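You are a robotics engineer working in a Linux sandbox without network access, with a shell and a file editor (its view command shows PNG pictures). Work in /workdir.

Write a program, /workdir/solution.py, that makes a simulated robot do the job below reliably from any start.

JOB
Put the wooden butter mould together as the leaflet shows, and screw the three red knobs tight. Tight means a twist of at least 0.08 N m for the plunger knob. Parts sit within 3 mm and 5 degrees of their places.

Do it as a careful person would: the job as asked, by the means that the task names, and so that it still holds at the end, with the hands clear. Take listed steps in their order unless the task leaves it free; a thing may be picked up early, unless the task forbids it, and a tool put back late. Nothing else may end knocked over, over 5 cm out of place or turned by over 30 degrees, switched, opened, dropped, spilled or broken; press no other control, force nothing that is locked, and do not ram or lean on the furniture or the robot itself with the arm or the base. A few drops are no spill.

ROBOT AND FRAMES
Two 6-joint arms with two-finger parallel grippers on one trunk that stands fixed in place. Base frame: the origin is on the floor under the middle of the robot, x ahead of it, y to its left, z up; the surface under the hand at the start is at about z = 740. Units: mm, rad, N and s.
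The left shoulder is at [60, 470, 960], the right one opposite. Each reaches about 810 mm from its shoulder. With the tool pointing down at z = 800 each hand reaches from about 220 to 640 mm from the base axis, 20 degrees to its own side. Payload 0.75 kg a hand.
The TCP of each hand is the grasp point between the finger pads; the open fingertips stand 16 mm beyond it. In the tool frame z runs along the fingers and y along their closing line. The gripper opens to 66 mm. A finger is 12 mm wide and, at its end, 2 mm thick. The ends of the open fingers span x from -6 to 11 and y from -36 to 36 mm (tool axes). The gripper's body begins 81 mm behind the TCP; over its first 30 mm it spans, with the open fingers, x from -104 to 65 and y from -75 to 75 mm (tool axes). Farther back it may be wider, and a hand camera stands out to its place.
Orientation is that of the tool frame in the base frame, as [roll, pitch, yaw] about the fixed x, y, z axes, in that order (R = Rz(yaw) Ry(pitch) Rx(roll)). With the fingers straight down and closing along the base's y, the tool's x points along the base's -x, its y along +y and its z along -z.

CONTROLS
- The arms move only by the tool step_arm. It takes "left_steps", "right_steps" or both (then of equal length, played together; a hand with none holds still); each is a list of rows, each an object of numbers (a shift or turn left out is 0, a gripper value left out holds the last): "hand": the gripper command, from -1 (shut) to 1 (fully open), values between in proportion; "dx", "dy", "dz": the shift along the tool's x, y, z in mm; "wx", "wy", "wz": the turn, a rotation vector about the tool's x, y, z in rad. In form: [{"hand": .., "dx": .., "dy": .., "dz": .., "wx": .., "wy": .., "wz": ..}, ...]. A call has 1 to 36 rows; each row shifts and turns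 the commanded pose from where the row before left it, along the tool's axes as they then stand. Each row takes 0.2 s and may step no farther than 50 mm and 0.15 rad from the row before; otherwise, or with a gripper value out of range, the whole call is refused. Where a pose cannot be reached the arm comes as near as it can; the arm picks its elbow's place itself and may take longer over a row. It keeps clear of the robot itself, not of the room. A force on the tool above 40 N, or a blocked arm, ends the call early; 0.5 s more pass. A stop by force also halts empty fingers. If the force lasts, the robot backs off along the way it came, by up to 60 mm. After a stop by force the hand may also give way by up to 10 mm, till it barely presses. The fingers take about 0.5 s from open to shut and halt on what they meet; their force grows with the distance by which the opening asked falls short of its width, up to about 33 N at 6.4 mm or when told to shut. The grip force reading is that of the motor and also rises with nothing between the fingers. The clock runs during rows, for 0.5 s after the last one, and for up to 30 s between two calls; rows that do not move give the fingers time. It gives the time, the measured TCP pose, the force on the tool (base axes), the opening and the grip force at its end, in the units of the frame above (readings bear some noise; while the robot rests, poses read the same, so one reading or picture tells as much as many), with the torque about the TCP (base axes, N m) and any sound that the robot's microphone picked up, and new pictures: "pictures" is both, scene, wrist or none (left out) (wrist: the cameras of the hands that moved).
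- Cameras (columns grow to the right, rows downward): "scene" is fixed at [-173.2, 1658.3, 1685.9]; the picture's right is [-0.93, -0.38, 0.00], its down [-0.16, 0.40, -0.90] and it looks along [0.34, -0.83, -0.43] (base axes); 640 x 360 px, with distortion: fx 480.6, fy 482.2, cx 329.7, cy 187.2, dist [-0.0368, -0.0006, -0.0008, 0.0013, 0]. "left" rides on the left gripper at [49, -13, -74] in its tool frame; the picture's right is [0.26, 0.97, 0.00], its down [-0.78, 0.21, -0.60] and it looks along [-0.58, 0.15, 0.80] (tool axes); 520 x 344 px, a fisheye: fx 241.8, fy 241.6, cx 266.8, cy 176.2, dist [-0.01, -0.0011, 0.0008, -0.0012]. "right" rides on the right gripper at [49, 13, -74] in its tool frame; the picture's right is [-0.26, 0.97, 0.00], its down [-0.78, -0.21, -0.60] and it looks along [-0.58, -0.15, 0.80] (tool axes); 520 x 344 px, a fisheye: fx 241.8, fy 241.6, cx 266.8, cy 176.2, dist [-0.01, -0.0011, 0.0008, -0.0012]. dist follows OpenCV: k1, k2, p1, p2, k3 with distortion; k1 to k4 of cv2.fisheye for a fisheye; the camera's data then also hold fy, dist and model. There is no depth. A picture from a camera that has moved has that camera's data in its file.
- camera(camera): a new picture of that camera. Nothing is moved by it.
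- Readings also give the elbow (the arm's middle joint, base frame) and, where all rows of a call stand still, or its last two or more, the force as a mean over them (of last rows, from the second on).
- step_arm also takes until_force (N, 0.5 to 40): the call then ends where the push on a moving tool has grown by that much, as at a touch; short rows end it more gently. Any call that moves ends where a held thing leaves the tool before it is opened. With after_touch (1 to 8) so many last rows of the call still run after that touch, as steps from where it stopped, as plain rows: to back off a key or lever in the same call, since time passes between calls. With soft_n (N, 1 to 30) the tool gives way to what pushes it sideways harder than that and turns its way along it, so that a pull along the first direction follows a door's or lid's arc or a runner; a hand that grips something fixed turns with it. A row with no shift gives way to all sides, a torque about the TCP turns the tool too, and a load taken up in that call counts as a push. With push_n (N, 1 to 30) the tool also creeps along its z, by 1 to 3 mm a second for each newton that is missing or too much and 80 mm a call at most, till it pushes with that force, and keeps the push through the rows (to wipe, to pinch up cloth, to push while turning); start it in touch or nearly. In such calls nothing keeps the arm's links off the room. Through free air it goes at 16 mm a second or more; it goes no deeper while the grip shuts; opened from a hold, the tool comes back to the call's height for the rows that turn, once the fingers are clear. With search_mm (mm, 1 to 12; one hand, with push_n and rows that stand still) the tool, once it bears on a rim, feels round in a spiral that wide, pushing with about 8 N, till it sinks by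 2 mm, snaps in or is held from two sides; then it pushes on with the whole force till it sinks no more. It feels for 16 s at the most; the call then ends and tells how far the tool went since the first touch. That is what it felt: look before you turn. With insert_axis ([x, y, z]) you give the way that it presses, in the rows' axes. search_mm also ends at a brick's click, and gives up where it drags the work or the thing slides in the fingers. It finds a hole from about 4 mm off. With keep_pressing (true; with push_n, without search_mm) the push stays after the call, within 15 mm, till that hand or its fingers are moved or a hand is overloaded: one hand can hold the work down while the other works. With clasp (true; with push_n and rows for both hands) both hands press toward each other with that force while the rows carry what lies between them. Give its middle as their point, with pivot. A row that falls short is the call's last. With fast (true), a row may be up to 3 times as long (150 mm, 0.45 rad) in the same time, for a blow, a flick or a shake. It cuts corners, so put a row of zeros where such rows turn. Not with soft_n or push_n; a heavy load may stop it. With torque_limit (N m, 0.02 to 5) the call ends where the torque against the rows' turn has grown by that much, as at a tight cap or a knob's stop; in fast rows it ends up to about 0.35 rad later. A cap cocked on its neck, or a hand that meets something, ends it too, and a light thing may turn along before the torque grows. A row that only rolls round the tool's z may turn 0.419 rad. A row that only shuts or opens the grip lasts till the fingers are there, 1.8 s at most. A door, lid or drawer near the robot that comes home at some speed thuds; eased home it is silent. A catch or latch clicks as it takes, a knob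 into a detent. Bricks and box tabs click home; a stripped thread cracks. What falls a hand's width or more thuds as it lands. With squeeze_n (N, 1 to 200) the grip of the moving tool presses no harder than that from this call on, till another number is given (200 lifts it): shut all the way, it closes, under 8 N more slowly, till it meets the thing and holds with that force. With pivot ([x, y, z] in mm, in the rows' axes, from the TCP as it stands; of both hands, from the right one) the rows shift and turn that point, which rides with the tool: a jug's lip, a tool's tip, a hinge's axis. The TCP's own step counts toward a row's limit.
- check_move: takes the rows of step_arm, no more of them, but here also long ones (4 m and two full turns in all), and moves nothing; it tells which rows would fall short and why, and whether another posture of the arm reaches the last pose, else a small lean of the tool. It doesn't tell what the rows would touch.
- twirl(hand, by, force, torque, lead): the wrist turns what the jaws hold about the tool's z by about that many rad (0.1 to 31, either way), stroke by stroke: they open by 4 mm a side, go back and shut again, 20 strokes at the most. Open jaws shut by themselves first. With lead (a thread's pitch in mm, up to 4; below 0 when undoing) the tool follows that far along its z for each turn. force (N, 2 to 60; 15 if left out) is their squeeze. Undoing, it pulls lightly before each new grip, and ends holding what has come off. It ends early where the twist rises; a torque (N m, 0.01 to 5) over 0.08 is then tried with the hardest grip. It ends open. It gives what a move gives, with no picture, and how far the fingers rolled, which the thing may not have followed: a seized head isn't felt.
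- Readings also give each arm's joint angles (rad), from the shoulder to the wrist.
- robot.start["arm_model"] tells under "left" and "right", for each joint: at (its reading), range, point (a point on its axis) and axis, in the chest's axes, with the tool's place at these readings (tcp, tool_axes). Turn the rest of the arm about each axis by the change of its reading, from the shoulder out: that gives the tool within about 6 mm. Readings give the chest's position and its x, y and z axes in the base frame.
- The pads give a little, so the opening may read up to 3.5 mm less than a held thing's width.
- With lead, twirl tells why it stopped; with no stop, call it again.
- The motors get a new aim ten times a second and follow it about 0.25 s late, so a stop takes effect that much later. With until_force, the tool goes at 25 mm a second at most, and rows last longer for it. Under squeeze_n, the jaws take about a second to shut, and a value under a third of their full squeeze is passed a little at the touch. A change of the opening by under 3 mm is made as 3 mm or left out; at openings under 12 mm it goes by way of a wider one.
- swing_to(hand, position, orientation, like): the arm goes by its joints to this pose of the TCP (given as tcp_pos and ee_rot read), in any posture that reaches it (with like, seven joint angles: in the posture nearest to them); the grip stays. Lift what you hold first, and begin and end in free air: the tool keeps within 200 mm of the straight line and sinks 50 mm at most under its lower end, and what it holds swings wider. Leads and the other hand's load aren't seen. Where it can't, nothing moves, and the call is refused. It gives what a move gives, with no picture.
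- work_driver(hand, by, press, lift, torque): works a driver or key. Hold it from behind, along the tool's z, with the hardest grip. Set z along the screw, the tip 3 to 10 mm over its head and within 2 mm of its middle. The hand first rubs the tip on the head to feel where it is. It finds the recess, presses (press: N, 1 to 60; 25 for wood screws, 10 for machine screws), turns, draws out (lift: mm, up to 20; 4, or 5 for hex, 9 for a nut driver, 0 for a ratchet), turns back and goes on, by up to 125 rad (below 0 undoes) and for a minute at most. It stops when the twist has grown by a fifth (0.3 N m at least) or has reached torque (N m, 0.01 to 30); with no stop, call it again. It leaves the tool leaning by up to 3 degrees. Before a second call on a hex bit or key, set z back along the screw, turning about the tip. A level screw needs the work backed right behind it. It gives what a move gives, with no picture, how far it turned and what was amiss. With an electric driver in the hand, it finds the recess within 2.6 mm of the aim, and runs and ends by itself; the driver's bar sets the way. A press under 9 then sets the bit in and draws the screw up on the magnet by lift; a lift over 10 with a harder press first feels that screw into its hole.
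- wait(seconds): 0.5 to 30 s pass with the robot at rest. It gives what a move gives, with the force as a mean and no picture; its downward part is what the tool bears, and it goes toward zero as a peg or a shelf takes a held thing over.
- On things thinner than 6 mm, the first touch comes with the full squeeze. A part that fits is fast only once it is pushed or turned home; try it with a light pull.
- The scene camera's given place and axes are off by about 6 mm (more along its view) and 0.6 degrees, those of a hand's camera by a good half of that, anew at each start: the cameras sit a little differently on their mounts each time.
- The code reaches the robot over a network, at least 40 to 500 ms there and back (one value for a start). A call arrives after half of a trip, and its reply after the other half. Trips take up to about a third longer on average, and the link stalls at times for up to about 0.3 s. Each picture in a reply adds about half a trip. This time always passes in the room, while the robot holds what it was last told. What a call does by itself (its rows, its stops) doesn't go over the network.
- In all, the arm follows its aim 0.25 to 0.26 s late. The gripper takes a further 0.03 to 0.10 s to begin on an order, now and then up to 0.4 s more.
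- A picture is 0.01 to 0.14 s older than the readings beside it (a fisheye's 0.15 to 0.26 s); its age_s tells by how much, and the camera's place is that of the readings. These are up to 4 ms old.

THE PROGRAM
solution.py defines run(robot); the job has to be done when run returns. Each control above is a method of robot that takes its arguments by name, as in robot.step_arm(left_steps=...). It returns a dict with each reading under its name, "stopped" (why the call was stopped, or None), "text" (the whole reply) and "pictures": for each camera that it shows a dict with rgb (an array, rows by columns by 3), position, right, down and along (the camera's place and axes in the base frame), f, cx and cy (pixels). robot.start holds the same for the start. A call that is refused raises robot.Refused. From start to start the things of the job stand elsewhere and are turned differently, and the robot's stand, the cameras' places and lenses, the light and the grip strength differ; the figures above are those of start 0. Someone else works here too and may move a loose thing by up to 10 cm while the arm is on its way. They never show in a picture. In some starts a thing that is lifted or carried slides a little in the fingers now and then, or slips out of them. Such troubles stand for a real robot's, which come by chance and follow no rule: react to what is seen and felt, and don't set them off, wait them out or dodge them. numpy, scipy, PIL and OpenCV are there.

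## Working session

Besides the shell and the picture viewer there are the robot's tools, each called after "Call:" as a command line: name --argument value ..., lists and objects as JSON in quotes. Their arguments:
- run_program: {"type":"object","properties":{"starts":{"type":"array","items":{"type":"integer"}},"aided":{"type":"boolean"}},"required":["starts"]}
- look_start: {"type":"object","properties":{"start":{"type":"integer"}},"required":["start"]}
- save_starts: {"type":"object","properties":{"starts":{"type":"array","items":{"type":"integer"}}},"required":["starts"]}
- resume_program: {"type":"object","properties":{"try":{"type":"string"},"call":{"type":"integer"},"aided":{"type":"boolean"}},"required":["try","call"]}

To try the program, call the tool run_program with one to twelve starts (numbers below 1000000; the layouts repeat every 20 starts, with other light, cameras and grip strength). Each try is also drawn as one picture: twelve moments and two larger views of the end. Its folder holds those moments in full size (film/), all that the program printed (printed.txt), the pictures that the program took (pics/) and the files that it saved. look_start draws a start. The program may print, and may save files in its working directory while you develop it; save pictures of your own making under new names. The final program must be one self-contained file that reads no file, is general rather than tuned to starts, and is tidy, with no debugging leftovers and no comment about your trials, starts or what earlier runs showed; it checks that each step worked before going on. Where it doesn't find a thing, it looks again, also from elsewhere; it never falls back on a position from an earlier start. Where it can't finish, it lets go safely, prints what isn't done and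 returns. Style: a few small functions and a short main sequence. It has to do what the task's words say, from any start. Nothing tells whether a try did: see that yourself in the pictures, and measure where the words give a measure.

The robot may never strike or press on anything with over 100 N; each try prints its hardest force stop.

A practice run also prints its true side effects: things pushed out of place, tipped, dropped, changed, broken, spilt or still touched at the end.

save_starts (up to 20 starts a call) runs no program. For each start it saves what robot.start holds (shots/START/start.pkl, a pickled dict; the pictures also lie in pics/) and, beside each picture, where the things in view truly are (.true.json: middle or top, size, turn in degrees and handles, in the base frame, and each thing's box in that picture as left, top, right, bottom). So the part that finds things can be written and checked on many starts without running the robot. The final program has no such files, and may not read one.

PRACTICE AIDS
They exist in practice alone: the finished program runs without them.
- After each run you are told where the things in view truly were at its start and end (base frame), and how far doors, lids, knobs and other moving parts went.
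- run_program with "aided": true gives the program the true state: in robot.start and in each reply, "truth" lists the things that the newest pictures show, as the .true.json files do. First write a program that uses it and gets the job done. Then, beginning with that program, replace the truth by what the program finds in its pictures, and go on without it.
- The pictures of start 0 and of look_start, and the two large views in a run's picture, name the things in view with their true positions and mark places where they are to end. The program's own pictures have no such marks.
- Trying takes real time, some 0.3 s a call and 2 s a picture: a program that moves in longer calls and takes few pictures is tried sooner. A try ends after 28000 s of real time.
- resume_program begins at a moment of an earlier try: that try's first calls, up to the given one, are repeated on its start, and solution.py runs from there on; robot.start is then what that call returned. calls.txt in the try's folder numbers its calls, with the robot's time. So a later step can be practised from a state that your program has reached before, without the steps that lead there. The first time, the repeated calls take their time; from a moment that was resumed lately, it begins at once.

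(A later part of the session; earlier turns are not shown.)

Call:
run_program --starts '[130,131,132,133,134,135,136,137,138,139]'

```text
start 130: the program ran to its end; ended at 1765 s after 1180 calls; force stops 0; side effects: none; picture: runs/046_start130/film.png
truly, at the start (base frame, mm): mould base middle [445.0, -33.0, 751.0], turned 94.0 degrees; mould side middle [501.0, 281.0, 776.0], turned -94.0 degrees; mould side middle [543.0, 278.0, 776.0], turned -94.0 degrees; mould divider middle [462.0, -322.0, 772.0], turned -102.0 degrees; mould divider middle [505.0, -331.0, 772.0], turned -102.0 degrees; mould end middle [548.0, -340.0, 788.0], turned -102.0 degrees; mould end middle [591.0, -350.0, 788.0], turned -102.0 degrees; butter plunger middle [685.0, 105.0, 785.0], turned -72.0 degrees; butter plunger middle [377.0, 200.0, 785.0], turned -142.0 degrees; butter plunger middle [731.0, 375.0, 785.0], turned -111.0 degrees; mould yoke middle [596.0, -88.0, 746.0], turned 70.0 degrees; plunger knob middle [420.0, -501.0, 753.0], turned -85.0 degrees; plunger knob middle [395.0, -288.0, 753.0], turned 96.0 degrees; plunger knob middle [734.0, -384.0, 753.0], turned 88.0 degrees; short draining rack middle [527.0, -336.0, 750.0], turned -102.0 degrees
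truly, at the end (base frame, mm): mould base middle [322.0, -40.0, 751.0], turned 104.0 degrees; mould side middle [352.0, -32.0, 784.0], turned -76.0 degrees; mould side middle [291.0, -47.0, 784.0], turned -76.0 degrees; mould divider middle [329.0, -70.0, 787.0], turned -166.0 degrees; mould divider middle [314.0, -9.0, 788.0], turned -166.0 degrees; mould end middle [344.0, -130.0, 803.0], turned -166.0 degrees; mould end middle [300.0, 51.0, 803.0], turned -166.0 degrees; butter plunger middle [322.0, -39.0, 808.0], turned 10.0 degrees; mould yoke middle [322.0, -39.0, 832.0], turned 104.0 degrees; plunger knob middle [338.0, -99.0, 855.0], turned -10.0 degrees; plunger knob middle [308.0, 22.0, 855.0], turned 156.0 degrees; plunger knob middle [322.0, -39.0, 855.0], turned 31.0 degrees; short draining rack middle [526.0, -336.0, 750.0], turned -102.0 degrees; long draining rack middle [521.0, 280.0, 750.0], turned -94.0 degrees
Trying again: the base is not where it was.
The mould is together and its knobs are tight.

start 131: the program ran to its end; ended at 1863 s after 1261 calls; force stops 0; side effects: none; picture: runs/046_start131/film.png
truly, at the start (base frame, mm): mould base middle [399.0, -85.0, 751.0], turned -170.0 degrees; mould side middle [459.0, 260.0, 776.0], turned -90.0 degrees; mould side middle [501.0, 260.0, 776.0], turned -90.0 degrees; mould divider middle [484.0, -271.0, 772.0], turned -91.0 degrees; mould divider middle [528.0, -272.0, 772.0], turned -91.0 degrees; mould end middle [572.0, -273.0, 788.0], turned -91.0 degrees; mould end middle [616.0, -273.0, 788.0], turned -91.0 degrees; butter plunger middle [283.0, 70.0, 785.0], turned 1.0 degrees; butter plunger middle [612.0, 135.0, 785.0], turned -123.0 degrees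; butter plunger middle [652.0, 303.0, 785.0], turned -55.0 degrees; mould yoke middle [602.0, -41.0, 746.0], turned -82.0 degrees; plunger knob middle [573.0, -408.0, 753.0], turned 166.0 degrees; plunger knob middle [369.0, -397.0, 753.0], turned -154.0 degrees; plunger knob middle [674.0, -293.0, 753.0], turned 128.0 degrees; long draining rack middle [480.0, 260.0, 750.0], turned -90.0 degrees; short draining rack middle [550.0, -272.0, 750.0], turned -91.0 degrees
truly, at the end (base frame, mm): mould base middle [346.0, -32.0, 751.0], turned -176.0 degrees; mould side middle [349.0, -63.0, 784.0], turned 4.0 degrees; mould side middle [345.0, 0.0, 784.0], turned 4.0 degrees; mould divider middle [315.0, -34.0, 787.0], turned -86.0 degrees; mould divider middle [378.0, -29.0, 787.0], turned -86.0 degrees; mould end middle [254.0, -39.0, 803.0], turned -86.0 degrees; mould end middle [439.0, -24.0, 803.0], turned -86.0 degrees; butter plunger middle [285.0, -35.0, 808.0], turned 4.0 degrees; butter plunger middle [347.0, -31.0, 808.0], turned -179.0 degrees; butter plunger middle [409.0, -26.0, 808.0], turned -85.0 degrees; mould yoke middle [347.0, -31.0, 832.0], turned 5.0 degrees; plunger knob middle [409.0, -26.0, 855.0], turned -153.0 degrees; plunger knob middle [285.0, -35.0, 855.0], turned -73.0 degrees; plunger knob middle [347.0, -31.0, 855.0], turned 178.0 degrees; long draining rack middle [480.0, 260.0, 750.0], turned -90.0 degrees; short draining rack middle [548.0, -272.0, 750.0], turned -91.0 degrees
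Trying again: the base is not where it was.
The mould is together and its knobs are tight.

start 132: the program ran to its end; ended at 1776 s after 1278 calls; force stops 0; side effects: none; picture: runs/046_start132/film.png
truly, at the start (base frame, mm): mould base middle [514.0, 85.0, 751.0], turned -91.0 degrees; mould side middle [348.0, 298.0, 776.0], turned -95.0 degrees; mould side middle [390.0, 295.0, 776.0], turned -95.0 degrees; mould divider middle [472.0, -182.0, 772.0], turned -89.0 degrees; mould divider middle [516.0, -182.0, 772.0], turned -89.0 degrees; mould end middle [560.0, -181.0, 788.0], turned -89.0 degrees; mould end middle [604.0, -180.0, 788.0], turned -89.0 degrees; butter plunger middle [756.0, 421.0, 785.0], turned 6.0 degrees; butter plunger middle [641.0, 323.0, 785.0], turned 23.0 degrees; butter plunger middle [356.0, 72.0, 785.0], turned 39.0 degrees; mould yoke middle [655.0, 97.0, 746.0], turned -77.0 degrees; plunger knob middle [311.0, -274.0, 753.0], turned -69.0 degrees; plunger knob middle [569.0, -332.0, 753.0], turned -125.0 degrees; plunger knob middle [287.0, -85.0, 753.0], turned -111.0 degrees; long draining rack middle [369.0, 297.0, 750.0], turned -95.0 degrees; short draining rack middle [538.0, -181.0, 750.0], turned -89.0 degrees
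truly, at the end (base frame, mm): mould base middle [314.0, -35.0, 751.0], turned -92.0 degrees; mould side middle [346.0, -36.0, 784.0], turned -92.0 degrees; mould side middle [283.0, -33.0, 784.0], turned -92.0 degrees; mould divider middle [313.0, -66.0, 788.0], turned 178.0 degrees; mould divider middle [315.0, -3.0, 788.0], turned 178.0 degrees; mould end middle [311.0, -127.0, 803.0], turned -2.0 degrees; mould end middle [318.0, 58.0, 803.0], turned -2.0 degrees; butter plunger middle [314.0, -34.0, 808.0], turned -96.0 degrees; butter plunger middle [317.0, 28.0, 808.0], turned -2.0 degrees; mould yoke middle [314.0, -34.0, 832.0], turned -92.0 degrees; plunger knob middle [317.0, 28.0, 855.0], turned -46.0 degrees; plunger knob middle [314.0, -34.0, 855.0], turned -81.0 degrees; plunger knob middle [312.0, -96.0, 855.0], turned -155.0 degrees; long draining rack middle [369.0, 297.0, 750.0], turned -95.0 degrees
The mould is together and its knobs are tight.

start 133: the program ran to its end; ended at 1723 s after 1264 calls; force stops 0; side effects: none; picture: runs/046_start133/film.png
truly, at the start (base frame, mm): mould base middle [416.0, 64.0, 751.0], turned 130.0 degrees; mould side middle [488.0, 365.0, 776.0], turned -94.0 degrees; mould side middle [529.0, 362.0, 776.0], turned -94.0 degrees; mould divider middle [380.0, -182.0, 772.0], turned -92.0 degrees; mould divider middle [424.0, -183.0, 772.0], turned -92.0 degrees; mould end middle [468.0, -184.0, 788.0], turned -92.0 degrees; mould end middle [512.0, -186.0, 788.0], turned -92.0 degrees; butter plunger middle [776.0, 367.0, 785.0], turned -169.0 degrees; butter plunger middle [392.0, 428.0, 785.0], turned 6.0 degrees; butter plunger middle [634.0, 313.0, 785.0], turned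 175.0 degrees; mould yoke middle [625.0, 39.0, 746.0], turned -98.0 degrees; plunger knob middle [619.0, -248.0, 753.0], turned -95.0 degrees; plunger knob middle [467.0, -432.0, 753.0], turned 121.0 degrees; plunger knob middle [275.0, -232.0, 753.0], turned 46.0 degrees; short draining rack middle [446.0, -184.0, 750.0], turned -92.0 degrees; long draining rack middle [508.0, 363.0, 750.0], turned -94.0 degrees
truly, at the end (base frame, mm): mould base middle [338.0, -35.0, 751.0], turned 177.0 degrees; mould side middle [337.0, -66.0, 784.0], turned 177.0 degrees; mould side middle [340.0, -3.0, 784.0], turned -3.0 degrees; mould divider middle [307.0, -33.0, 788.0], turned -93.0 degrees; mould divider middle [370.0, -36.0, 787.0], turned -93.0 degrees; mould end middle [246.0, -31.0, 803.0], turned -93.0 degrees; mould end middle [432.0, -39.0, 803.0], turned -93.0 degrees; butter plunger middle [339.0, -35.0, 808.0], turned 174.0 degrees; butter plunger middle [401.0, -37.0, 808.0], turned -93.0 degrees; butter plunger middle [276.0, -32.0, 808.0], turned 177.0 degrees; mould yoke middle [338.0, -35.0, 832.0], turned -3.0 degrees; plunger knob middle [339.0, -35.0, 855.0], turned -46.0 degrees; plunger knob middle [401.0, -37.0, 855.0], turned 153.0 degrees; plunger knob middle [276.0, -32.0, 855.0], turned 35.0 degrees; long draining rack middle [508.0, 363.0, 750.0], turned -94.0 degrees; short draining rack middle [446.0, -184.0, 750.0], turned -92.0 degrees
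Trying again: the left arm stopped (stopped in row 9 (left hand): the held thing left the tool; the commanded pose is now the measured one).
The mould is together and its knobs are tight.

start 134: the program ran to its end; ended at 1752 s after 1206 calls; force stops 0; side effects: none; picture: runs/046_start134/film.png
truly, at the start (base frame, mm): mould base middle [415.0, 37.0, 751.0], turned 176.0 degrees; mould side middle [322.0, 399.0, 776.0], turned -79.0 degrees; mould side middle [363.0, 407.0, 776.0], turned -79.0 degrees; mould divider middle [383.0, -167.0, 772.0], turned -93.0 degrees; mould divider middle [427.0, -169.0, 772.0], turned -93.0 degrees; mould end middle [471.0, -172.0, 788.0], turned -93.0 degrees; mould end middle [515.0, -174.0, 788.0], turned -93.0 degrees; butter plunger middle [518.0, 604.0, 785.0], turned 174.0 degrees; butter plunger middle [651.0, 375.0, 785.0], turned 155.0 degrees; butter plunger middle [657.0, 142.0, 785.0], turned -124.0 degrees; mould yoke middle [356.0, 193.0, 746.0], turned -2.0 degrees; plunger knob middle [720.0, -223.0, 753.0], turned -90.0 degrees; plunger knob middle [590.0, -318.0, 753.0], turned 110.0 degrees; plunger knob middle [651.0, -145.0, 753.0], turned -133.0 degrees; short draining rack middle [449.0, -170.0, 750.0], turned -93.0 degrees; long draining rack middle [343.0, 403.0, 750.0], turned -79.0 degrees
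truly, at the end (base frame, mm): mould base middle [335.0, -11.0, 751.0], turned 176.0 degrees; mould side middle [338.0, 20.0, 784.0], turned -4.0 degrees; mould side middle [333.0, -42.0, 784.0], turned -4.0 degrees; mould divider middle [367.0, -13.0, 788.0], turned -95.0 degrees; mould divider middle [304.0, -8.0, 788.0], turned -95.0 degrees; mould end middle [429.0, -18.0, 803.0], turned -95.0 degrees; mould end middle [243.0, -3.0, 803.0], turned -95.0 degrees; butter plunger middle [397.0, -14.0, 808.0], turned 86.0 degrees; butter plunger middle [274.0, -5.0, 808.0], turned -4.0 degrees; butter plunger middle [335.0, -10.0, 808.0], turned 174.0 degrees; mould yoke middle [335.0, -10.0, 832.0], turned -4.0 degrees; plunger knob middle [335.0, -10.0, 855.0], turned -101.0 degrees; plunger knob middle [397.0, -14.0, 855.0], turned 126.0 degrees; plunger knob middle [274.0, -5.0, 855.0], turned 142.0 degrees; long draining rack middle [343.0, 403.0, 750.0], turned -79.0 degrees; short draining rack middle [449.0, -170.0, 750.0], turned -93.0 degrees
The mould is together and its knobs are tight.

start 135: the program ran to its end; ended at 1966 s after 1560 calls; force stops 0; side effects: none; picture: runs/046_start135/film.png
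truly, at the start (base frame, mm): mould base middle [511.0, 38.0, 751.0], turned -90.0 degrees; mould side middle [367.0, 383.0, 776.0], turned -114.0 degrees; mould side middle [405.0, 366.0, 776.0], turned -114.0 degrees; mould divider middle [537.0, -226.0, 772.0], turned -79.0 degrees; mould divider middle [580.0, -218.0, 772.0], turned -79.0 degrees; mould end middle [623.0, -209.0, 788.0], turned -79.0 degrees; mould end middle [667.0, -201.0, 788.0], turned -79.0 degrees; butter plunger middle [595.0, 415.0, 785.0], turned 85.0 degrees; butter plunger middle [682.0, 371.0, 785.0], turned -40.0 degrees; butter plunger middle [331.0, 36.0, 785.0], turned -30.0 degrees; mould yoke middle [663.0, 82.0, 746.0], turned -98.0 degrees; plunger knob middle [394.0, -146.0, 753.0], turned -13.0 degrees; plunger knob middle [423.0, -229.0, 753.0], turned 97.0 degrees; plunger knob middle [364.0, -333.0, 753.0], turned -72.0 degrees; long draining rack middle [386.0, 375.0, 750.0], turned -114.0 degrees; toy gear middle [460.0, -983.0, 752.0], turned 46.0 degrees
truly, at the end (base frame, mm): mould base middle [280.0, -20.0, 751.0], turned -91.0 degrees; mould side middle [249.0, -19.0, 784.0], turned 89.0 degrees; mould side middle [312.0, -20.0, 784.0], turned 89.0 degrees; mould divider middle [280.0, 12.0, 788.0], turned 179.0 degrees; mould divider middle [280.0, -51.0, 787.0], turned 179.0 degrees; mould end middle [281.0, 73.0, 803.0], turned -1.0 degrees; mould end middle [279.0, -113.0, 803.0], turned -1.0 degrees; butter plunger middle [279.0, -81.0, 808.0], turned -1.0 degrees; butter plunger middle [280.0, -19.0, 808.0], turned -94.0 degrees; butter plunger middle [281.0, 43.0, 808.0], turned -1.0 degrees; mould yoke middle [279.0, -20.0, 832.0], turned -91.0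 degrees; plunger knob middle [280.0, -19.0, 855.0], turned -19.0 degrees; plunger knob middle [279.0, -81.0, 855.0], turned 124.0 degrees; plunger knob middle [281.0, 43.0, 855.0], turned -59.0 degrees; long draining rack middle [386.0, 375.0, 750.0], turned -114.0 degrees
Trying again: the knob sits askew in the fingers.
Trying again: the right arm stopped (stopped in row 19 (right hand): the held thing left the tool; the commanded pose is now the measured one).
The mould is together and its knobs are tight.

start 136: the program ran to its end; ended at 2160 s after 1549 calls; force stops 0; side effects: none; picture: runs/046_start136/film.png
truly, at the start (base frame, mm): mould base middle [516.0, 41.0, 751.0], turned -88.0 degrees; mould side middle [356.0, 356.0, 776.0], turned -67.0 degrees; mould side middle [395.0, 372.0, 776.0], turned -67.0 degrees; mould divider middle [420.0, -243.0, 772.0], turned -82.0 degrees; mould divider middle [464.0, -237.0, 772.0], turned -82.0 degrees; mould end middle [507.0, -231.0, 788.0], turned -82.0 degrees; mould end middle [551.0, -225.0, 788.0], turned -82.0 degrees; butter plunger middle [607.0, 346.0, 785.0], turned 158.0 degrees; butter plunger middle [597.0, 441.0, 785.0], turned 29.0 degrees; butter plunger middle [681.0, 249.0, 785.0], turned -81.0 degrees; mould yoke middle [639.0, 69.0, 746.0], turned -93.0 degrees; plunger knob middle [620.0, -271.0, 753.0], turned 11.0 degrees; plunger knob middle [329.0, 48.0, 753.0], turned -28.0 degrees; plunger knob middle [584.0, -393.0, 753.0], turned -1.0 degrees; short draining rack middle [485.0, -234.0, 750.0], turned -82.0 degrees; long draining rack middle [376.0, 364.0, 750.0], turned -67.0 degrees
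truly, at the end (base frame, mm): mould base middle [302.0, -25.0, 751.0], turned -86.0 degrees; mould side middle [270.0, -28.0, 784.0], turned -86.0 degrees; mould side middle [333.0, -24.0, 784.0], turned -86.0 degrees; mould divider middle [300.0, 5.0, 788.0], turned -177.0 degrees; mould divider middle [304.0, -57.0, 788.0], turned -177.0 degrees; mould end middle [296.0, 67.0, 803.0], turned -177.0 degrees; mould end middle [307.0, -119.0, 803.0], turned -176.0 degrees; butter plunger middle [305.0, -88.0, 808.0], turned 93.0 degrees; butter plunger middle [298.0, 36.0, 808.0], turned 2.0 degrees; butter plunger middle [302.0, -26.0, 808.0], turned -89.0 degrees; mould yoke middle [301.0, -25.0, 832.0], turned -86.0 degrees; plunger knob middle [302.0, -26.0, 855.0], turned 69.0 degrees; plunger knob middle [298.0, 36.0, 855.0], turned -2.0 degrees; plunger knob middle [305.0, -88.0, 855.0], turned 103.0 degrees; long draining rack middle [376.0, 364.0, 750.0], turned -67.0 degrees; short draining rack middle [485.0, -235.0, 750.0], turned -82.0 degrees
Trying again: the knob is not where it was.
Trying again: the knob sits askew in the fingers.
The mould is together and its knobs are tight.

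start 137: the program ran to its end; ended at 1977 s after 1346 calls; force stops 0; side effects: none; picture: runs/046_start137/film.png
truly, at the start (base frame, mm): mould base middle [390.0, 47.0, 751.0], turned -85.0 degrees; mould side middle [414.0, 401.0, 776.0], turned -118.0 degrees; mould side middle [451.0, 381.0, 776.0], turned -118.0 degrees; mould divider middle [410.0, -217.0, 772.0], turned -101.0 degrees; mould divider middle [453.0, -226.0, 772.0], turned -101.0 degrees; mould end middle [496.0, -234.0, 788.0], turned -101.0 degrees; mould end middle [540.0, -242.0, 788.0], turned -101.0 degrees; butter plunger middle [603.0, 279.0, 785.0], turned 167.0 degrees; butter plunger middle [687.0, 417.0, 785.0], turned 48.0 degrees; butter plunger middle [568.0, 205.0, 785.0], turned 175.0 degrees; mould yoke middle [593.0, 40.0, 746.0], turned 49.0 degrees; plunger knob middle [642.0, -348.0, 753.0], turned 111.0 degrees; plunger knob middle [638.0, -153.0, 753.0], turned 79.0 degrees; plunger knob middle [520.0, -366.0, 753.0], turned -153.0 degrees; short draining rack middle [475.0, -230.0, 750.0], turned -101.0 degrees
truly, at the end (base frame, mm): mould base middle [298.0, -17.0, 751.0], turned -85.0 degrees; mould side middle [266.0, -19.0, 784.0], turned 95.0 degrees; mould side middle [329.0, -13.0, 784.0], turned 95.0 degrees; mould divider middle [295.0, 15.0, 788.0], turned -175.0 degrees; mould divider middle [301.0, -48.0, 787.0], turned -175.0 degrees; mould end middle [289.0, 76.0, 803.0], turned -175.0 degrees; mould end middle [306.0, -109.0, 803.0], turned -175.0 degrees; butter plunger middle [304.0, -78.0, 808.0], turned 94.0 degrees; butter plunger middle [298.0, -16.0, 808.0], turned 2.0 degrees; butter plunger middle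 [292.0, 46.0, 808.0], turned -175.0 degrees; mould yoke middle [297.0, -16.0, 832.0], turned -85.0 degrees; plunger knob middle [304.0, -78.0, 855.0], turned -163.0 degrees; plunger knob middle [298.0, -16.0, 855.0], turned 85.0 degrees; plunger knob middle [292.0, 46.0, 855.0], turned -163.0 degrees; long draining rack middle [432.0, 391.0, 750.0], turned -118.0 degrees; short draining rack middle [475.0, -230.0, 750.0], turned -101.0 degrees
Trying again: the knob sits askew in the fingers.
The mould is together and its knobs are tight.

start 138: the program ran to its end; ended at 1665 s after 1256 calls; force stops 0; side effects: none; picture: runs/046_start138/film.png
truly, at the start (base frame, mm): mould base middle [511.0, 47.0, 751.0], turned -91.0 degrees; mould side middle [503.0, 376.0, 776.0], turned -92.0 degrees; mould side middle [545.0, 375.0, 776.0], turned -92.0 degrees; mould divider middle [539.0, -187.0, 772.0], turned -99.0 degrees; mould divider middle [582.0, -194.0, 772.0], turned -99.0 degrees; mould end middle [626.0, -200.0, 788.0], turned -99.0 degrees; mould end middle [669.0, -207.0, 788.0], turned -99.0 degrees; butter plunger middle [622.0, 464.0, 785.0], turned 80.0 degrees; butter plunger middle [245.0, 135.0, 785.0], turned -69.0 degrees; butter plunger middle [332.0, 65.0, 785.0], turned -55.0 degrees; mould yoke middle [659.0, 133.0, 746.0], turned -82.0 degrees; plunger knob middle [437.0, -451.0, 753.0], turned -74.0 degrees; plunger knob middle [322.0, -36.0, 753.0], turned -175.0 degrees; plunger knob middle [468.0, -188.0, 753.0], turned 110.0 degrees; short draining rack middle [604.0, -197.0, 750.0], turned -99.0 degrees
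truly, at the end (base frame, mm): mould base middle [307.0, -29.0, 751.0], turned -89.0 degrees; mould side middle [339.0, -28.0, 784.0], turned -89.0 degrees; mould side middle [276.0, -29.0, 784.0], turned -89.0 degrees; mould divider middle [308.0, -60.0, 787.0], turned -179.0 degrees; mould divider middle [307.0, 3.0, 788.0], turned -179.0 degrees; mould end middle [308.0, -122.0, 803.0], turned -179.0 degrees; mould end middle [306.0, 64.0, 803.0], turned 1.0 degrees; butter plunger middle [307.0, -28.0, 808.0], turned -3.0 degrees; butter plunger middle [306.0, 34.0, 808.0], turned -89.0 degrees; mould yoke middle [307.0, -28.0, 832.0], turned -89.0 degrees; plunger knob middle [306.0, 34.0, 855.0], turned 42.0 degrees; plunger knob middle [309.0, -90.0, 855.0], turned 175.0 degrees; plunger knob middle [307.0, -28.0, 855.0], turned 165.0 degrees; long draining rack middle [523.0, 375.0, 750.0], turned -92.0 degrees
Trying again: the base is not where it was.
The mould is together and its knobs are tight.

start 139: the program ran to its end; ended at 1612 s after 1192 calls; force stops 0; side effects: none; picture: runs/046_start139/film.png
truly, at the start (base frame, mm): mould base middle [418.0, 61.0, 751.0], turned -4.0 degrees; mould side middle [358.0, 318.0, 776.0], turned -75.0 degrees; mould side middle [399.0, 329.0, 776.0], turned -75.0 degrees; mould divider middle [554.0, -194.0, 772.0], turned -90.0 degrees; mould divider middle [598.0, -194.0, 772.0], turned -90.0 degrees; mould end middle [642.0, -193.0, 788.0], turned -90.0 degrees; mould end middle [686.0, -193.0, 788.0], turned -90.0 degrees; butter plunger middle [639.0, 397.0, 785.0], turned -57.0 degrees; butter plunger middle [682.0, 551.0, 785.0], turned 166.0 degrees; butter plunger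 middle [669.0, 301.0, 785.0], turned -131.0 degrees; mould yoke middle [650.0, 113.0, 746.0], turned 108.0 degrees; plunger knob middle [450.0, -305.0, 753.0], turned 156.0 degrees; plunger knob middle [393.0, -74.0, 753.0], turned -63.0 degrees; plunger knob middle [318.0, -233.0, 753.0], turned -170.0 degrees; short draining rack middle [620.0, -193.0, 750.0], turned -90.0 degrees
truly, at the end (base frame, mm): mould base middle [337.0, -26.0, 751.0], turned -4.0 degrees; mould side middle [339.0, 5.0, 784.0], turned -4.0 degrees; mould side middle [334.0, -57.0, 784.0], turned -4.0 degrees; mould divider middle [368.0, -27.0, 788.0], turned -94.0 degrees; mould divider middle [305.0, -23.0, 788.0], turned 85.0 degrees; mould end middle [429.0, -32.0, 803.0], turned -94.0 degrees; mould end middle [244.0, -19.0, 803.0], turned 86.0 degrees; butter plunger middle [398.0, -29.0, 808.0], turned -94.0 degrees; butter plunger middle [275.0, -21.0, 808.0], turned 176.0 degrees; butter plunger middle [336.0, -26.0, 808.0], turned 174.0 degrees; mould yoke middle [336.0, -25.0, 832.0], turned 176.0 degrees; plunger knob middle [336.0, -26.0, 855.0], turned -164.0 degrees; plunger knob middle [398.0, -29.0, 855.0], turned -93.0 degrees; plunger knob middle [275.0, -21.0, 855.0], turned 176.0 degrees; long draining rack middle [378.0, 324.0, 750.0], turned -75.0 degrees
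The mould is together and its knobs are tight.
```

View /workdir/runs/046_start135/film.png

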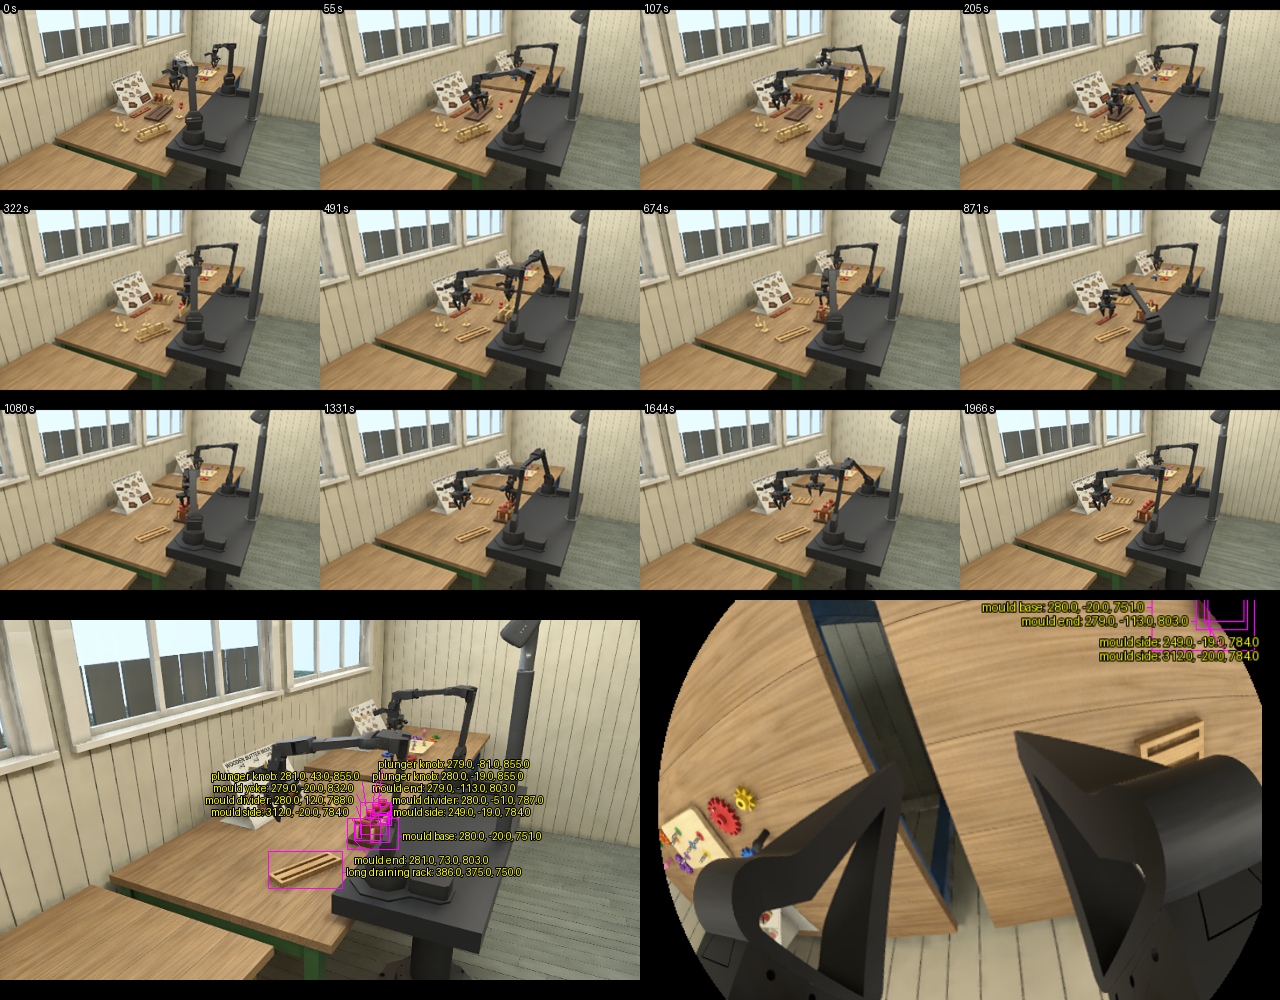

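```bash
cd /workdir; cmp solution.py dev/final_046.py && echo "solution.py is the final build"
```

```text
solution.py is the final build
```

Call:
run_program --starts '[140,141,142,143,144,145,146,147,148,149]'

```text
start 140: the program ran to its end; ended at 1929 s after 1427 calls; force stops 0; side effects: none; picture: runs/047_start140/film.png
truly, at the start (base frame, mm): mould base middle [441.0, 52.0, 751.0], turned -115.0 degrees; mould side middle [506.0, 407.0, 776.0], turned -92.0 degrees; mould side middle [548.0, 406.0, 776.0], turned -92.0 degrees; mould divider middle [454.0, -195.0, 772.0], turned -90.0 degrees; mould divider middle [498.0, -195.0, 772.0], turned -90.0 degrees; mould end middle [542.0, -195.0, 788.0], turned -90.0 degrees; mould end middle [586.0, -195.0, 788.0], turned -90.0 degrees; butter plunger middle [776.0, 238.0, 785.0], turned 130.0 degrees; butter plunger middle [744.0, 402.0, 785.0], turned 43.0 degrees; butter plunger middle [265.0, 278.0, 785.0], turned 157.0 degrees; mould yoke middle [636.0, 101.0, 746.0], turned 80.0 degrees; plunger knob middle [325.0, -223.0, 753.0], turned 53.0 degrees; plunger knob middle [404.0, -339.0, 753.0], turned 37.0 degrees; plunger knob middle [654.0, -72.0, 753.0], turned 169.0 degrees; short draining rack middle [520.0, -195.0, 750.0], turned -90.0 degrees
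truly, at the end (base frame, mm): mould base middle [315.0, -35.0, 751.0], turned -120.0 degrees; mould side middle [342.0, -50.0, 784.0], turned -120.0 degrees; mould side middle [288.0, -19.0, 784.0], turned -120.0 degrees; mould divider middle [299.0, -62.0, 788.0], turned 150.0 degrees; mould divider middle [331.0, -7.0, 788.0], turned 150.0 degrees; mould end middle [268.0, -115.0, 803.0], turned -30.0 degrees; mould end middle [361.0, 46.0, 803.0], turned -30.0 degrees; butter plunger middle [315.0, -34.0, 808.0], turned -34.0 degrees; butter plunger middle [346.0, 19.0, 808.0], turned -30.0 degrees; butter plunger middle [284.0, -89.0, 808.0], turned -121.0 degrees; mould yoke middle [316.0, -35.0, 832.0], turned 60.0 degrees; plunger knob middle [284.0, -89.0, 855.0], turned 22.0 degrees; plunger knob middle [346.0, 19.0, 855.0], turned 64.0 degrees; plunger knob middle [315.0, -34.0, 855.0], turned -88.0 degrees; long draining rack middle [527.0, 406.0, 750.0], turned -92.0 degrees; short draining rack middle [520.0, -195.0, 750.0], turned -90.0 degrees
Trying again: the plunger is not seen in the fingers.
The mould is together and its knobs are tight.

start 141: the program ran to its end; ended at 1616 s after 1218 calls; force stops 0; side effects: none; picture: runs/047_start141/film.png
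truly, at the start (base frame, mm): mould base middle [404.0, 88.0, 751.0], turned -24.0 degrees; mould side middle [425.0, 371.0, 776.0], turned -117.0 degrees; mould side middle [462.0, 352.0, 776.0], turned -117.0 degrees; mould divider middle [457.0, -169.0, 772.0], turned -89.0 degrees; mould divider middle [501.0, -169.0, 772.0], turned -89.0 degrees; mould end middle [545.0, -168.0, 788.0], turned -89.0 degrees; mould end middle [589.0, -168.0, 788.0], turned -89.0 degrees; butter plunger middle [691.0, 351.0, 785.0], turned 68.0 degrees; butter plunger middle [722.0, 510.0, 785.0], turned 131.0 degrees; butter plunger middle [652.0, 225.0, 785.0], turned -8.0 degrees; mould yoke middle [631.0, 36.0, 746.0], turned -73.0 degrees; plunger knob middle [358.0, -231.0, 753.0], turned 153.0 degrees; plunger knob middle [636.0, -361.0, 753.0], turned 78.0 degrees; plunger knob middle [717.0, -157.0, 753.0], turned 147.0 degrees; short draining rack middle [523.0, -168.0, 750.0], turned -89.0 degrees; long draining rack middle [444.0, 361.0, 750.0], turned -117.0 degrees
truly, at the end (base frame, mm): mould base middle [332.0, -21.0, 751.0], turned -1.0 degrees; mould side middle [333.0, 11.0, 784.0], turned 179.0 degrees; mould side middle [331.0, -52.0, 784.0], turned -1.0 degrees; mould divider middle [363.0, -21.0, 787.0], turned -92.0 degrees; mould divider middle [300.0, -19.0, 788.0], turned -92.0 degrees; mould end middle [425.0, -22.0, 803.0], turned 88.0 degrees; mould end middle [239.0, -18.0, 803.0], turned 88.0 degrees; butter plunger middle [270.0, -18.0, 808.0], turned 89.0 degrees; butter plunger middle [331.0, -20.0, 808.0], turned 87.0 degrees; butter plunger middle [394.0, -21.0, 808.0], turned -1.0 degrees; mould yoke middle [332.0, -20.0, 832.0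], turned -2.0 degrees; plunger knob middle [394.0, -21.0, 855.0], turned 171.0 degrees; plunger knob middle [270.0, -18.0, 855.0], turned 94.0 degrees; plunger knob middle [331.0, -20.0, 855.0], turned -97.0 degrees; long draining rack middle [444.0, 361.0, 750.0], turned -117.0 degrees
Trying again: no hand can bring the knob to its place.
The mould is together and its knobs are tight.

start 142: the program ran to its end; ended at 1481 s after 1151 calls; force stops 0; side effects: none; picture: runs/047_start142/film.png
truly, at the start (base frame, mm): mould base middle [509.0, 20.0, 751.0], turned 179.0 degrees; mould side middle [481.0, 299.0, 776.0], turned -84.0 degrees; mould side middle [522.0, 303.0, 776.0], turned -84.0 degrees; mould divider middle [364.0, -269.0, 772.0], turned -104.0 degrees; mould divider middle [406.0, -280.0, 772.0], turned -104.0 degrees; mould end middle [449.0, -291.0, 788.0], turned -104.0 degrees; mould end middle [492.0, -302.0, 788.0], turned -104.0 degrees; butter plunger middle [697.0, 281.0, 785.0], turned -21.0 degrees; butter plunger middle [300.0, 218.0, 785.0], turned -53.0 degrees; butter plunger middle [412.0, -137.0, 785.0], turned -68.0 degrees; mould yoke middle [684.0, -328.0, 746.0], turned 86.0 degrees; plunger knob middle [295.0, -361.0, 753.0], turned 101.0 degrees; plunger knob middle [647.0, -142.0, 753.0], turned -31.0 degrees; plunger knob middle [575.0, -386.0, 753.0], turned 171.0 degrees; short draining rack middle [428.0, -286.0, 750.0], turned -104.0 degrees; long draining rack middle [502.0, 301.0, 750.0], turned -84.0 degrees
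truly, at the end (base frame, mm): mould base middle [335.0, -19.0, 751.0], turned 179.0 degrees; mould side middle [335.0, 13.0, 784.0], turned -1.0 degrees; mould side middle [334.0, -50.0, 784.0], turned 179.0 degrees; mould divider middle [366.0, -19.0, 787.0], turned -91.0 degrees; mould divider middle [303.0, -18.0, 788.0], turned -91.0 degrees; mould end middle [428.0, -21.0, 803.0], turned -91.0 degrees; mould end middle [242.0, -17.0, 803.0], turned -91.0 degrees; butter plunger middle [334.0, -19.0, 808.0], turned -94.0 degrees; butter plunger middle [398.0, -19.0, 808.0], turned -1.0 degrees; butter plunger middle [272.0, -17.0, 808.0], turned -91.0 degrees; mould yoke middle [335.0, -18.0, 832.0], turned -1.0 degrees; plunger knob middle [398.0, -19.0, 855.0], turned 117.0 degrees; plunger knob middle [334.0, -19.0, 855.0], turned -61.0 degrees; plunger knob middle [272.0, -17.0, 855.0], turned -146.0 degrees; short draining rack middle [428.0, -285.0, 750.0], turned -104.0 degrees; long draining rack middle [501.0, 301.0, 750.0], turned -84.0 degrees
The mould is together and its knobs are tight.

start 143: the program ran to its end; ended at 2206 s after 1381 calls; force stops 0; side effects: none; picture: runs/047_start143/film.png
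truly, at the start (base frame, mm): mould base middle [465.0, 175.0, 751.0], turned 29.0 degrees; mould side middle [481.0, 504.0, 776.0], turned -90.0 degrees; mould side middle [523.0, 504.0, 776.0], turned -90.0 degrees; mould divider middle [477.0, -98.0, 772.0], turned -76.0 degrees; mould divider middle [520.0, -87.0, 772.0], turned -76.0 degrees; mould end middle [562.0, -76.0, 788.0], turned -76.0 degrees; mould end middle [605.0, -66.0, 788.0], turned -76.0 degrees; butter plunger middle [751.0, 548.0, 785.0], turned 29.0 degrees; butter plunger middle [631.0, 594.0, 785.0], turned -83.0 degrees; butter plunger middle [286.0, 385.0, 785.0], turned 136.0 degrees; mould yoke middle [670.0, 292.0, 746.0], turned -87.0 degrees; plunger knob middle [466.0, -261.0, 753.0], turned -127.0 degrees; plunger knob middle [621.0, -265.0, 753.0], turned -59.0 degrees; plunger knob middle [698.0, 120.0, 753.0], turned 101.0 degrees; short draining rack middle [541.0, -82.0, 750.0], turned -76.0 degrees; long draining rack middle [502.0, 504.0, 750.0], turned -90.0 degrees
truly, at the end (base frame, mm): mould base middle [314.0, -38.0, 751.0], turned 66.0 degrees; mould side middle [285.0, -25.0, 784.0], turned 66.0 degrees; mould side middle [343.0, -51.0, 784.0], turned 66.0 degrees; mould divider middle [327.0, -9.0, 787.0], turned 156.0 degrees; mould divider middle [301.0, -67.0, 787.0], turned 156.0 degrees; mould end middle [352.0, 47.0, 803.0], turned -24.0 degrees; mould end middle [276.0, -123.0, 803.0], turned -24.0 degrees; butter plunger middle [314.0, -38.0, 808.0], turned -27.0 degrees; butter plunger middle [289.0, -95.0, 808.0], turned 155.0 degrees; butter plunger middle [340.0, 18.0, 808.0], turned 66.0 degrees; mould yoke middle [314.0, -38.0, 832.0],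 turned -114.0 degrees; plunger knob middle [340.0, 18.0, 855.0], turned -104.0 degrees; plunger knob middle [289.0, -95.0, 855.0], turned -29.0 degrees; plunger knob middle [314.0, -38.0, 855.0], turned -24.0 degrees; long draining rack middle [502.0, 504.0, 750.0], turned -90.0 degrees
Trying again: the yoke is not where it was.
The mould is together and its knobs are tight.

start 144: the program ran to its end; ended at 1649 s after 1230 calls; force stops 0; side effects: none; picture: runs/047_start144/film.png
truly, at the start (base frame, mm): mould base middle [404.0, 17.0, 751.0], turned -15.0 degrees; mould side middle [450.0, 398.0, 776.0], turned -90.0 degrees; mould side middle [492.0, 398.0, 776.0], turned -90.0 degrees; mould divider middle [329.0, -217.0, 772.0], turned -86.0 degrees; mould divider middle [373.0, -214.0, 772.0], turned -86.0 degrees; mould end middle [417.0, -211.0, 788.0], turned -86.0 degrees; mould end middle [461.0, -208.0, 788.0], turned -86.0 degrees; butter plunger middle [595.0, 565.0, 785.0], turned -72.0 degrees; butter plunger middle [645.0, -24.0, 785.0], turned -17.0 degrees; butter plunger middle [760.0, 431.0, 785.0], turned 135.0 degrees; mould yoke middle [480.0, 206.0, 746.0], turned 10.0 degrees; plunger knob middle [552.0, -355.0, 753.0], turned -15.0 degrees; plunger knob middle [656.0, -321.0, 753.0], turned 113.0 degrees; plunger knob middle [565.0, -161.0, 753.0], turned 39.0 degrees; short draining rack middle [395.0, -212.0, 750.0], turned -86.0 degrees
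truly, at the end (base frame, mm): mould base middle [357.0, -22.0, 751.0], turned -16.0 degrees; mould side middle [349.0, -53.0, 784.0], turned 164.0 degrees; mould side middle [366.0, 8.0, 784.0], turned -16.0 degrees; mould divider middle [327.0, -14.0, 787.0], turned -107.0 degrees; mould divider middle [388.0, -31.0, 788.0], turned -106.0 degrees; mould end middle [268.0, 4.0, 803.0], turned -106.0 degrees; mould end middle [447.0, -49.0, 803.0], turned -106.0 degrees; butter plunger middle [298.0, -5.0, 808.0], turned -108.0 degrees; butter plunger middle [357.0, -22.0, 808.0], turned -18.0 degrees; butter plunger middle [417.0, -40.0, 808.0], turned 73.0 degrees; mould yoke middle [358.0, -23.0, 832.0], turned 164.0 degrees; plunger knob middle [298.0, -5.0, 855.0], turned 75.0 degrees; plunger knob middle [357.0, -22.0, 855.0], turned 147.0 degrees; plunger knob middle [417.0, -40.0, 855.0], turned 64.0 degrees; long draining rack middle [471.0, 398.0, 750.0], turned -90.0 degrees; short draining rack middle [395.0, -213.0, 750.0], turned -86.0 degrees
Trying again: the right arm stopped (stopped in row 7 (right hand): the held thing left the tool; the commanded pose is now the measured one).
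The mould is together and its knobs are tight.

start 145: the program ran to its end; ended at 1510 s after 1099 calls; force stops 0; side effects: none; picture: runs/047_start145/film.png
truly, at the start (base frame, mm): mould base middle [446.0, 96.0, 751.0], turned 170.0 degrees; mould side middle [544.0, 376.0, 776.0], turned -91.0 degrees; mould side middle [586.0, 375.0, 776.0], turned -91.0 degrees; mould divider middle [435.0, -189.0, 772.0], turned -66.0 degrees; mould divider middle [475.0, -171.0, 772.0], turned -66.0 degrees; mould end middle [515.0, -153.0, 788.0], turned -66.0 degrees; mould end middle [555.0, -135.0, 788.0], turned -66.0 degrees; butter plunger middle [708.0, 459.0, 785.0], turned -14.0 degrees; butter plunger middle [351.0, 325.0, 785.0], turned 66.0 degrees; butter plunger middle [441.0, 241.0, 785.0], turned 79.0 degrees; mould yoke middle [655.0, -109.0, 746.0], turned -84.0 degrees; plunger knob middle [519.0, -333.0, 753.0], turned 67.0 degrees; plunger knob middle [582.0, -379.0, 753.0], turned 177.0 degrees; plunger knob middle [450.0, -293.0, 753.0], turned 106.0 degrees; short draining rack middle [495.0, -162.0, 750.0], turned -66.0 degrees; long draining rack middle [565.0, 375.0, 750.0], turned -91.0 degrees
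truly, at the end (base frame, mm): mould base middle [345.0, -37.0, 751.0], turned -167.0 degrees; mould side middle [337.0, -6.0, 784.0], turned 13.0 degrees; mould side middle [351.0, -68.0, 784.0], turned 13.0 degrees; mould divider middle [374.0, -30.0, 787.0], turned -77.0 degrees; mould divider middle [313.0, -44.0, 788.0], turned -77.0 degrees; mould end middle [435.0, -16.0, 803.0], turned 103.0 degrees; mould end middle [254.0, -58.0, 803.0], turned -77.0 degrees; butter plunger middle [344.0, -37.0, 808.0], turned -80.0 degrees; butter plunger middle [405.0, -22.0, 808.0], turned 103.0 degrees; butter plunger middle [284.0, -50.0, 808.0], turned 103.0 degrees; mould yoke middle [344.0, -37.0, 832.0], turned 13.0 degrees; plunger knob middle [284.0, -50.0, 855.0], turned 138.0 degrees; plunger knob middle [344.0, -37.0, 855.0], turned -147.0 degrees; plunger knob middle [405.0, -22.0, 855.0], turned 76.0 degrees; long draining rack middle [564.0, 375.0, 750.0], turned -91.0 degrees
The mould is together and its knobs are tight.

start 146: the program ran to its end; ended at 1645 s after 1223 calls; force stops 0; side effects: none; picture: runs/047_start146/film.png
truly, at the start (base frame, mm): mould base middle [464.0, -67.0, 751.0], turned 8.0 degrees; mould side middle [392.0, 277.0, 776.0], turned -88.0 degrees; mould side middle [434.0, 279.0, 776.0], turned -88.0 degrees; mould divider middle [315.0, -267.0, 772.0], turned -78.0 degrees; mould divider middle [358.0, -258.0, 772.0], turned -78.0 degrees; mould end middle [402.0, -249.0, 788.0], turned -78.0 degrees; mould end middle [445.0, -240.0, 788.0], turned -78.0 degrees; butter plunger middle [611.0, 184.0, 785.0], turned 123.0 degrees; butter plunger middle [598.0, 496.0, 785.0], turned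 -150.0 degrees; butter plunger middle [507.0, 120.0, 785.0], turned -130.0 degrees; mould yoke middle [654.0, -75.0, 746.0], turned 91.0 degrees; plunger knob middle [394.0, -475.0, 753.0], turned 177.0 degrees; plunger knob middle [573.0, -255.0, 753.0], turned -59.0 degrees; plunger knob middle [618.0, -387.0, 753.0], turned 56.0 degrees; short draining rack middle [380.0, -253.0, 750.0], turned -78.0 degrees; long draining rack middle [413.0, 278.0, 750.0], turned -88.0 degrees
truly, at the end (base frame, mm): mould base middle [336.0, -26.0, 751.0], turned 8.0 degrees; mould side middle [333.0, 5.0, 784.0], turned 8.0 degrees; mould side middle [340.0, -57.0, 784.0], turned 7.0 degrees; mould divider middle [367.0, -22.0, 788.0], turned -83.0 degrees; mould divider middle [305.0, -30.0, 787.0], turned -83.0 degrees; mould end middle [429.0, -14.0, 803.0], turned -83.0 degrees; mould end middle [244.0, -38.0, 803.0], turned -83.0 degrees; butter plunger middle [337.0, -26.0, 808.0], turned 94.0 degrees; butter plunger middle [399.0, -17.0, 808.0], turned -172.0 degrees; butter plunger middle [275.0, -34.0, 808.0], turned -83.0 degrees; mould yoke middle [337.0, -26.0, 832.0], turned 7.0 degrees; plunger knob middle [275.0, -34.0, 855.0], turned -129.0 degrees; plunger knob middle [399.0, -17.0, 855.0], turned 98.0 degrees; plunger knob middle [337.0, -26.0, 855.0], turned 114.0 degrees; long draining rack middle [413.0, 278.0, 750.0], turned -88.0 degrees; short draining rack middle [380.0, -253.0, 750.0], turned -78.0 degrees
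Trying again: the knob is not seen in the fingers.
The mould is together and its knobs are tight.

start 147: the program ran to its end; ended at 1739 s after 1264 calls; force stops 0; side effects: none; picture: runs/047_start147/film.png
truly, at the start (base frame, mm): mould base middle [396.0, 61.0, 751.0], turned -91.0 degrees; mould side middle [413.0, 386.0, 776.0], turned -88.0 degrees; mould side middle [455.0, 387.0, 776.0], turned -88.0 degrees; mould divider middle [428.0, -168.0, 772.0], turned -101.0 degrees; mould divider middle [472.0, -176.0, 772.0], turned -101.0 degrees; mould end middle [515.0, -184.0, 788.0], turned -101.0 degrees; mould end middle [558.0, -192.0, 788.0], turned -101.0 degrees; butter plunger middle [733.0, 488.0, 785.0], turned 16.0 degrees; butter plunger middle [533.0, 354.0, 785.0], turned -90.0 degrees; butter plunger middle [607.0, 423.0, 785.0], turned -44.0 degrees; mould yoke middle [564.0, 178.0, 746.0], turned -79.0 degrees; plunger knob middle [663.0, -277.0, 753.0], turned -9.0 degrees; plunger knob middle [532.0, -302.0, 753.0], turned -96.0 degrees; plunger knob middle [367.0, -211.0, 753.0], turned 3.0 degrees; long draining rack middle [434.0, 387.0, 750.0], turned -88.0 degrees; toy gear middle [460.0, -982.0, 752.0], turned 46.0 degrees
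truly, at the end (base frame, mm): mould base middle [272.0, -13.0, 751.0], turned -93.0 degrees; mould side middle [241.0, -10.0, 784.0], turned -93.0 degrees; mould side middle [304.0, -14.0, 784.0], turned -93.0 degrees; mould divider middle [274.0, 19.0, 788.0], turned 177.0 degrees; mould divider middle [271.0, -43.0, 788.0], turned 177.0 degrees; mould end middle [277.0, 81.0, 803.0], turned -3.0 degrees; mould end middle [268.0, -105.0, 803.0], turned 177.0 degrees; butter plunger middle [272.0, -12.0, 808.0], turned -97.0 degrees; butter plunger middle [269.0, -75.0, 808.0], turned -95.0 degrees; mould yoke middle [272.0, -12.0, 832.0], turned -93.0 degrees; plunger knob middle [272.0, -12.0, 855.0], turned 52.0 degrees; plunger knob middle [269.0, -75.0, 855.0], turned -43.0 degrees; plunger knob middle [276.0, 50.0, 855.0], turned 73.0 degrees; long draining rack middle [434.0, 387.0, 750.0], turned -88.0 degrees; short draining rack middle [493.0, -180.0, 750.0], turned -100.0 degrees
Trying again: the knob sits askew in the fingers.
Trying again: the knob is not where it was.
The mould is together and its knobs are tight.

start 148: the program ran to its end; ended at 1842 s after 1338 calls; force stops 0; side effects: none; picture: runs/047_start148/film.png
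truly, at the start (base frame, mm): mould base middle [406.0, 96.0, 751.0], turned 88.0 degrees; mould side middle [442.0, 445.0, 776.0], turned -87.0 degrees; mould side middle [484.0, 447.0, 776.0], turned -87.0 degrees; mould divider middle [479.0, -181.0, 772.0], turned -100.0 degrees; mould divider middle [523.0, -189.0, 772.0], turned -100.0 degrees; mould end middle [566.0, -196.0, 788.0], turned -100.0 degrees; mould end middle [610.0, -204.0, 788.0], turned -100.0 degrees; butter plunger middle [697.0, 384.0, 785.0], turned -13.0 degrees; butter plunger middle [280.0, 176.0, 785.0], turned -8.0 degrees; butter plunger middle [625.0, 272.0, 785.0], turned 68.0 degrees; mould yoke middle [521.0, 53.0, 746.0], turned -89.0 degrees; plunger knob middle [392.0, -112.0, 753.0], turned -27.0 degrees; plunger knob middle [553.0, -406.0, 753.0], turned -151.0 degrees; plunger knob middle [605.0, 10.0, 753.0], turned -40.0 degrees; short draining rack middle [544.0, -192.0, 750.0], turned -100.0 degrees
truly, at the end (base frame, mm): mould base middle [288.0, -25.0, 751.0], turned 87.0 degrees; mould side middle [319.0, -26.0, 784.0], turned -93.0 degrees; mould side middle [257.0, -23.0, 784.0], turned -93.0 degrees; mould divider middle [286.0, -56.0, 787.0], turned 177.0 degrees; mould divider middle [289.0, 7.0, 787.0], turned 177.0 degrees; mould end middle [283.0, -117.0, 803.0], turned 177.0 degrees; mould end middle [292.0, 69.0, 803.0], turned 177.0 degrees; butter plunger middle [288.0, -24.0, 808.0], turned -96.0 degrees; butter plunger middle [285.0, -86.0, 808.0], turned -3.0 degrees; butter plunger middle [291.0, 38.0, 808.0], turned 176.0 degrees; mould yoke middle [287.0, -24.0, 832.0], turned -93.0 degrees; plunger knob middle [285.0, -86.0, 855.0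], turned -13.0 degrees; plunger knob middle [291.0, 38.0, 855.0], turned -88.0 degrees; plunger knob middle [288.0, -24.0, 855.0], turned -17.0 degrees; long draining rack middle [463.0, 446.0, 750.0], turned -88.0 degrees
Trying again: the knob is not where it was.
The mould is together and its knobs are tight.

start 149: the program ran to its end; ended at 1783 s after 1359 calls; force stops 0; side effects: none; picture: runs/047_start149/film.png
truly, at the start (base frame, mm): mould base middle [509.0, 35.0, 751.0], turned -88.0 degrees; mould side middle [455.0, 352.0, 776.0], turned -67.0 degrees; mould side middle [494.0, 368.0, 776.0], turned -67.0 degrees; mould divider middle [458.0, -192.0, 772.0], turned -96.0 degrees; mould divider middle [501.0, -197.0, 772.0], turned -96.0 degrees; mould end middle [545.0, -201.0, 788.0], turned -96.0 degrees; mould end middle [589.0, -206.0, 788.0], turned -96.0 degrees; butter plunger middle [701.0, 430.0, 785.0], turned -50.0 degrees; butter plunger middle [647.0, 236.0, 785.0], turned -114.0 degrees; butter plunger middle [346.0, 48.0, 785.0], turned -9.0 degrees; mould yoke middle [638.0, 64.0, 746.0], turned -101.0 degrees; plunger knob middle [331.0, -344.0, 753.0], turned 175.0 degrees; plunger knob middle [510.0, -358.0, 753.0], turned 82.0 degrees; plunger knob middle [663.0, -151.0, 753.0], turned 87.0 degrees; short draining rack middle [523.0, -199.0, 750.0], turned -96.0 degrees; long draining rack middle [474.0, 360.0, 750.0], turned -67.0 degrees
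truly, at the end (base frame, mm): mould base middle [305.0, -20.0, 751.0], turned -88.0 degrees; mould side middle [273.0, -20.0, 784.0], turned -88.0 degrees; mould side middle [336.0, -18.0, 784.0], turned -88.0 degrees; mould divider middle [304.0, 12.0, 788.0], turned -178.0 degrees; mould divider middle [306.0, -51.0, 787.0], turned -178.0 degrees; mould end middle [301.0, 73.0, 803.0], turned -178.0 degrees; mould end middle [308.0, -113.0, 803.0], turned 2.0 degrees; butter plunger middle [304.0, -19.0, 808.0], turned -90.0 degrees; butter plunger middle [307.0, -81.0, 808.0], turned -178.0 degrees; butter plunger middle [303.0, 43.0, 808.0], turned 2.0 degrees; mould yoke middle [304.0, -19.0, 832.0], turned -88.0 degrees; plunger knob middle [303.0, 43.0, 855.0], turned -126.0 degrees; plunger knob middle [307.0, -81.0, 855.0], turned 130.0 degrees; plunger knob middle [304.0, -19.0, 855.0], turned 173.0 degrees; long draining rack middle [474.0, 360.0, 750.0], turned -67.0 degrees; short draining rack middle [523.0, -199.0, 750.0], turned -96.0 degrees
Trying again: the knob is not where it was.
Trying again: the knob sits askew in the fingers.
The mould is together and its knobs are tight.
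```

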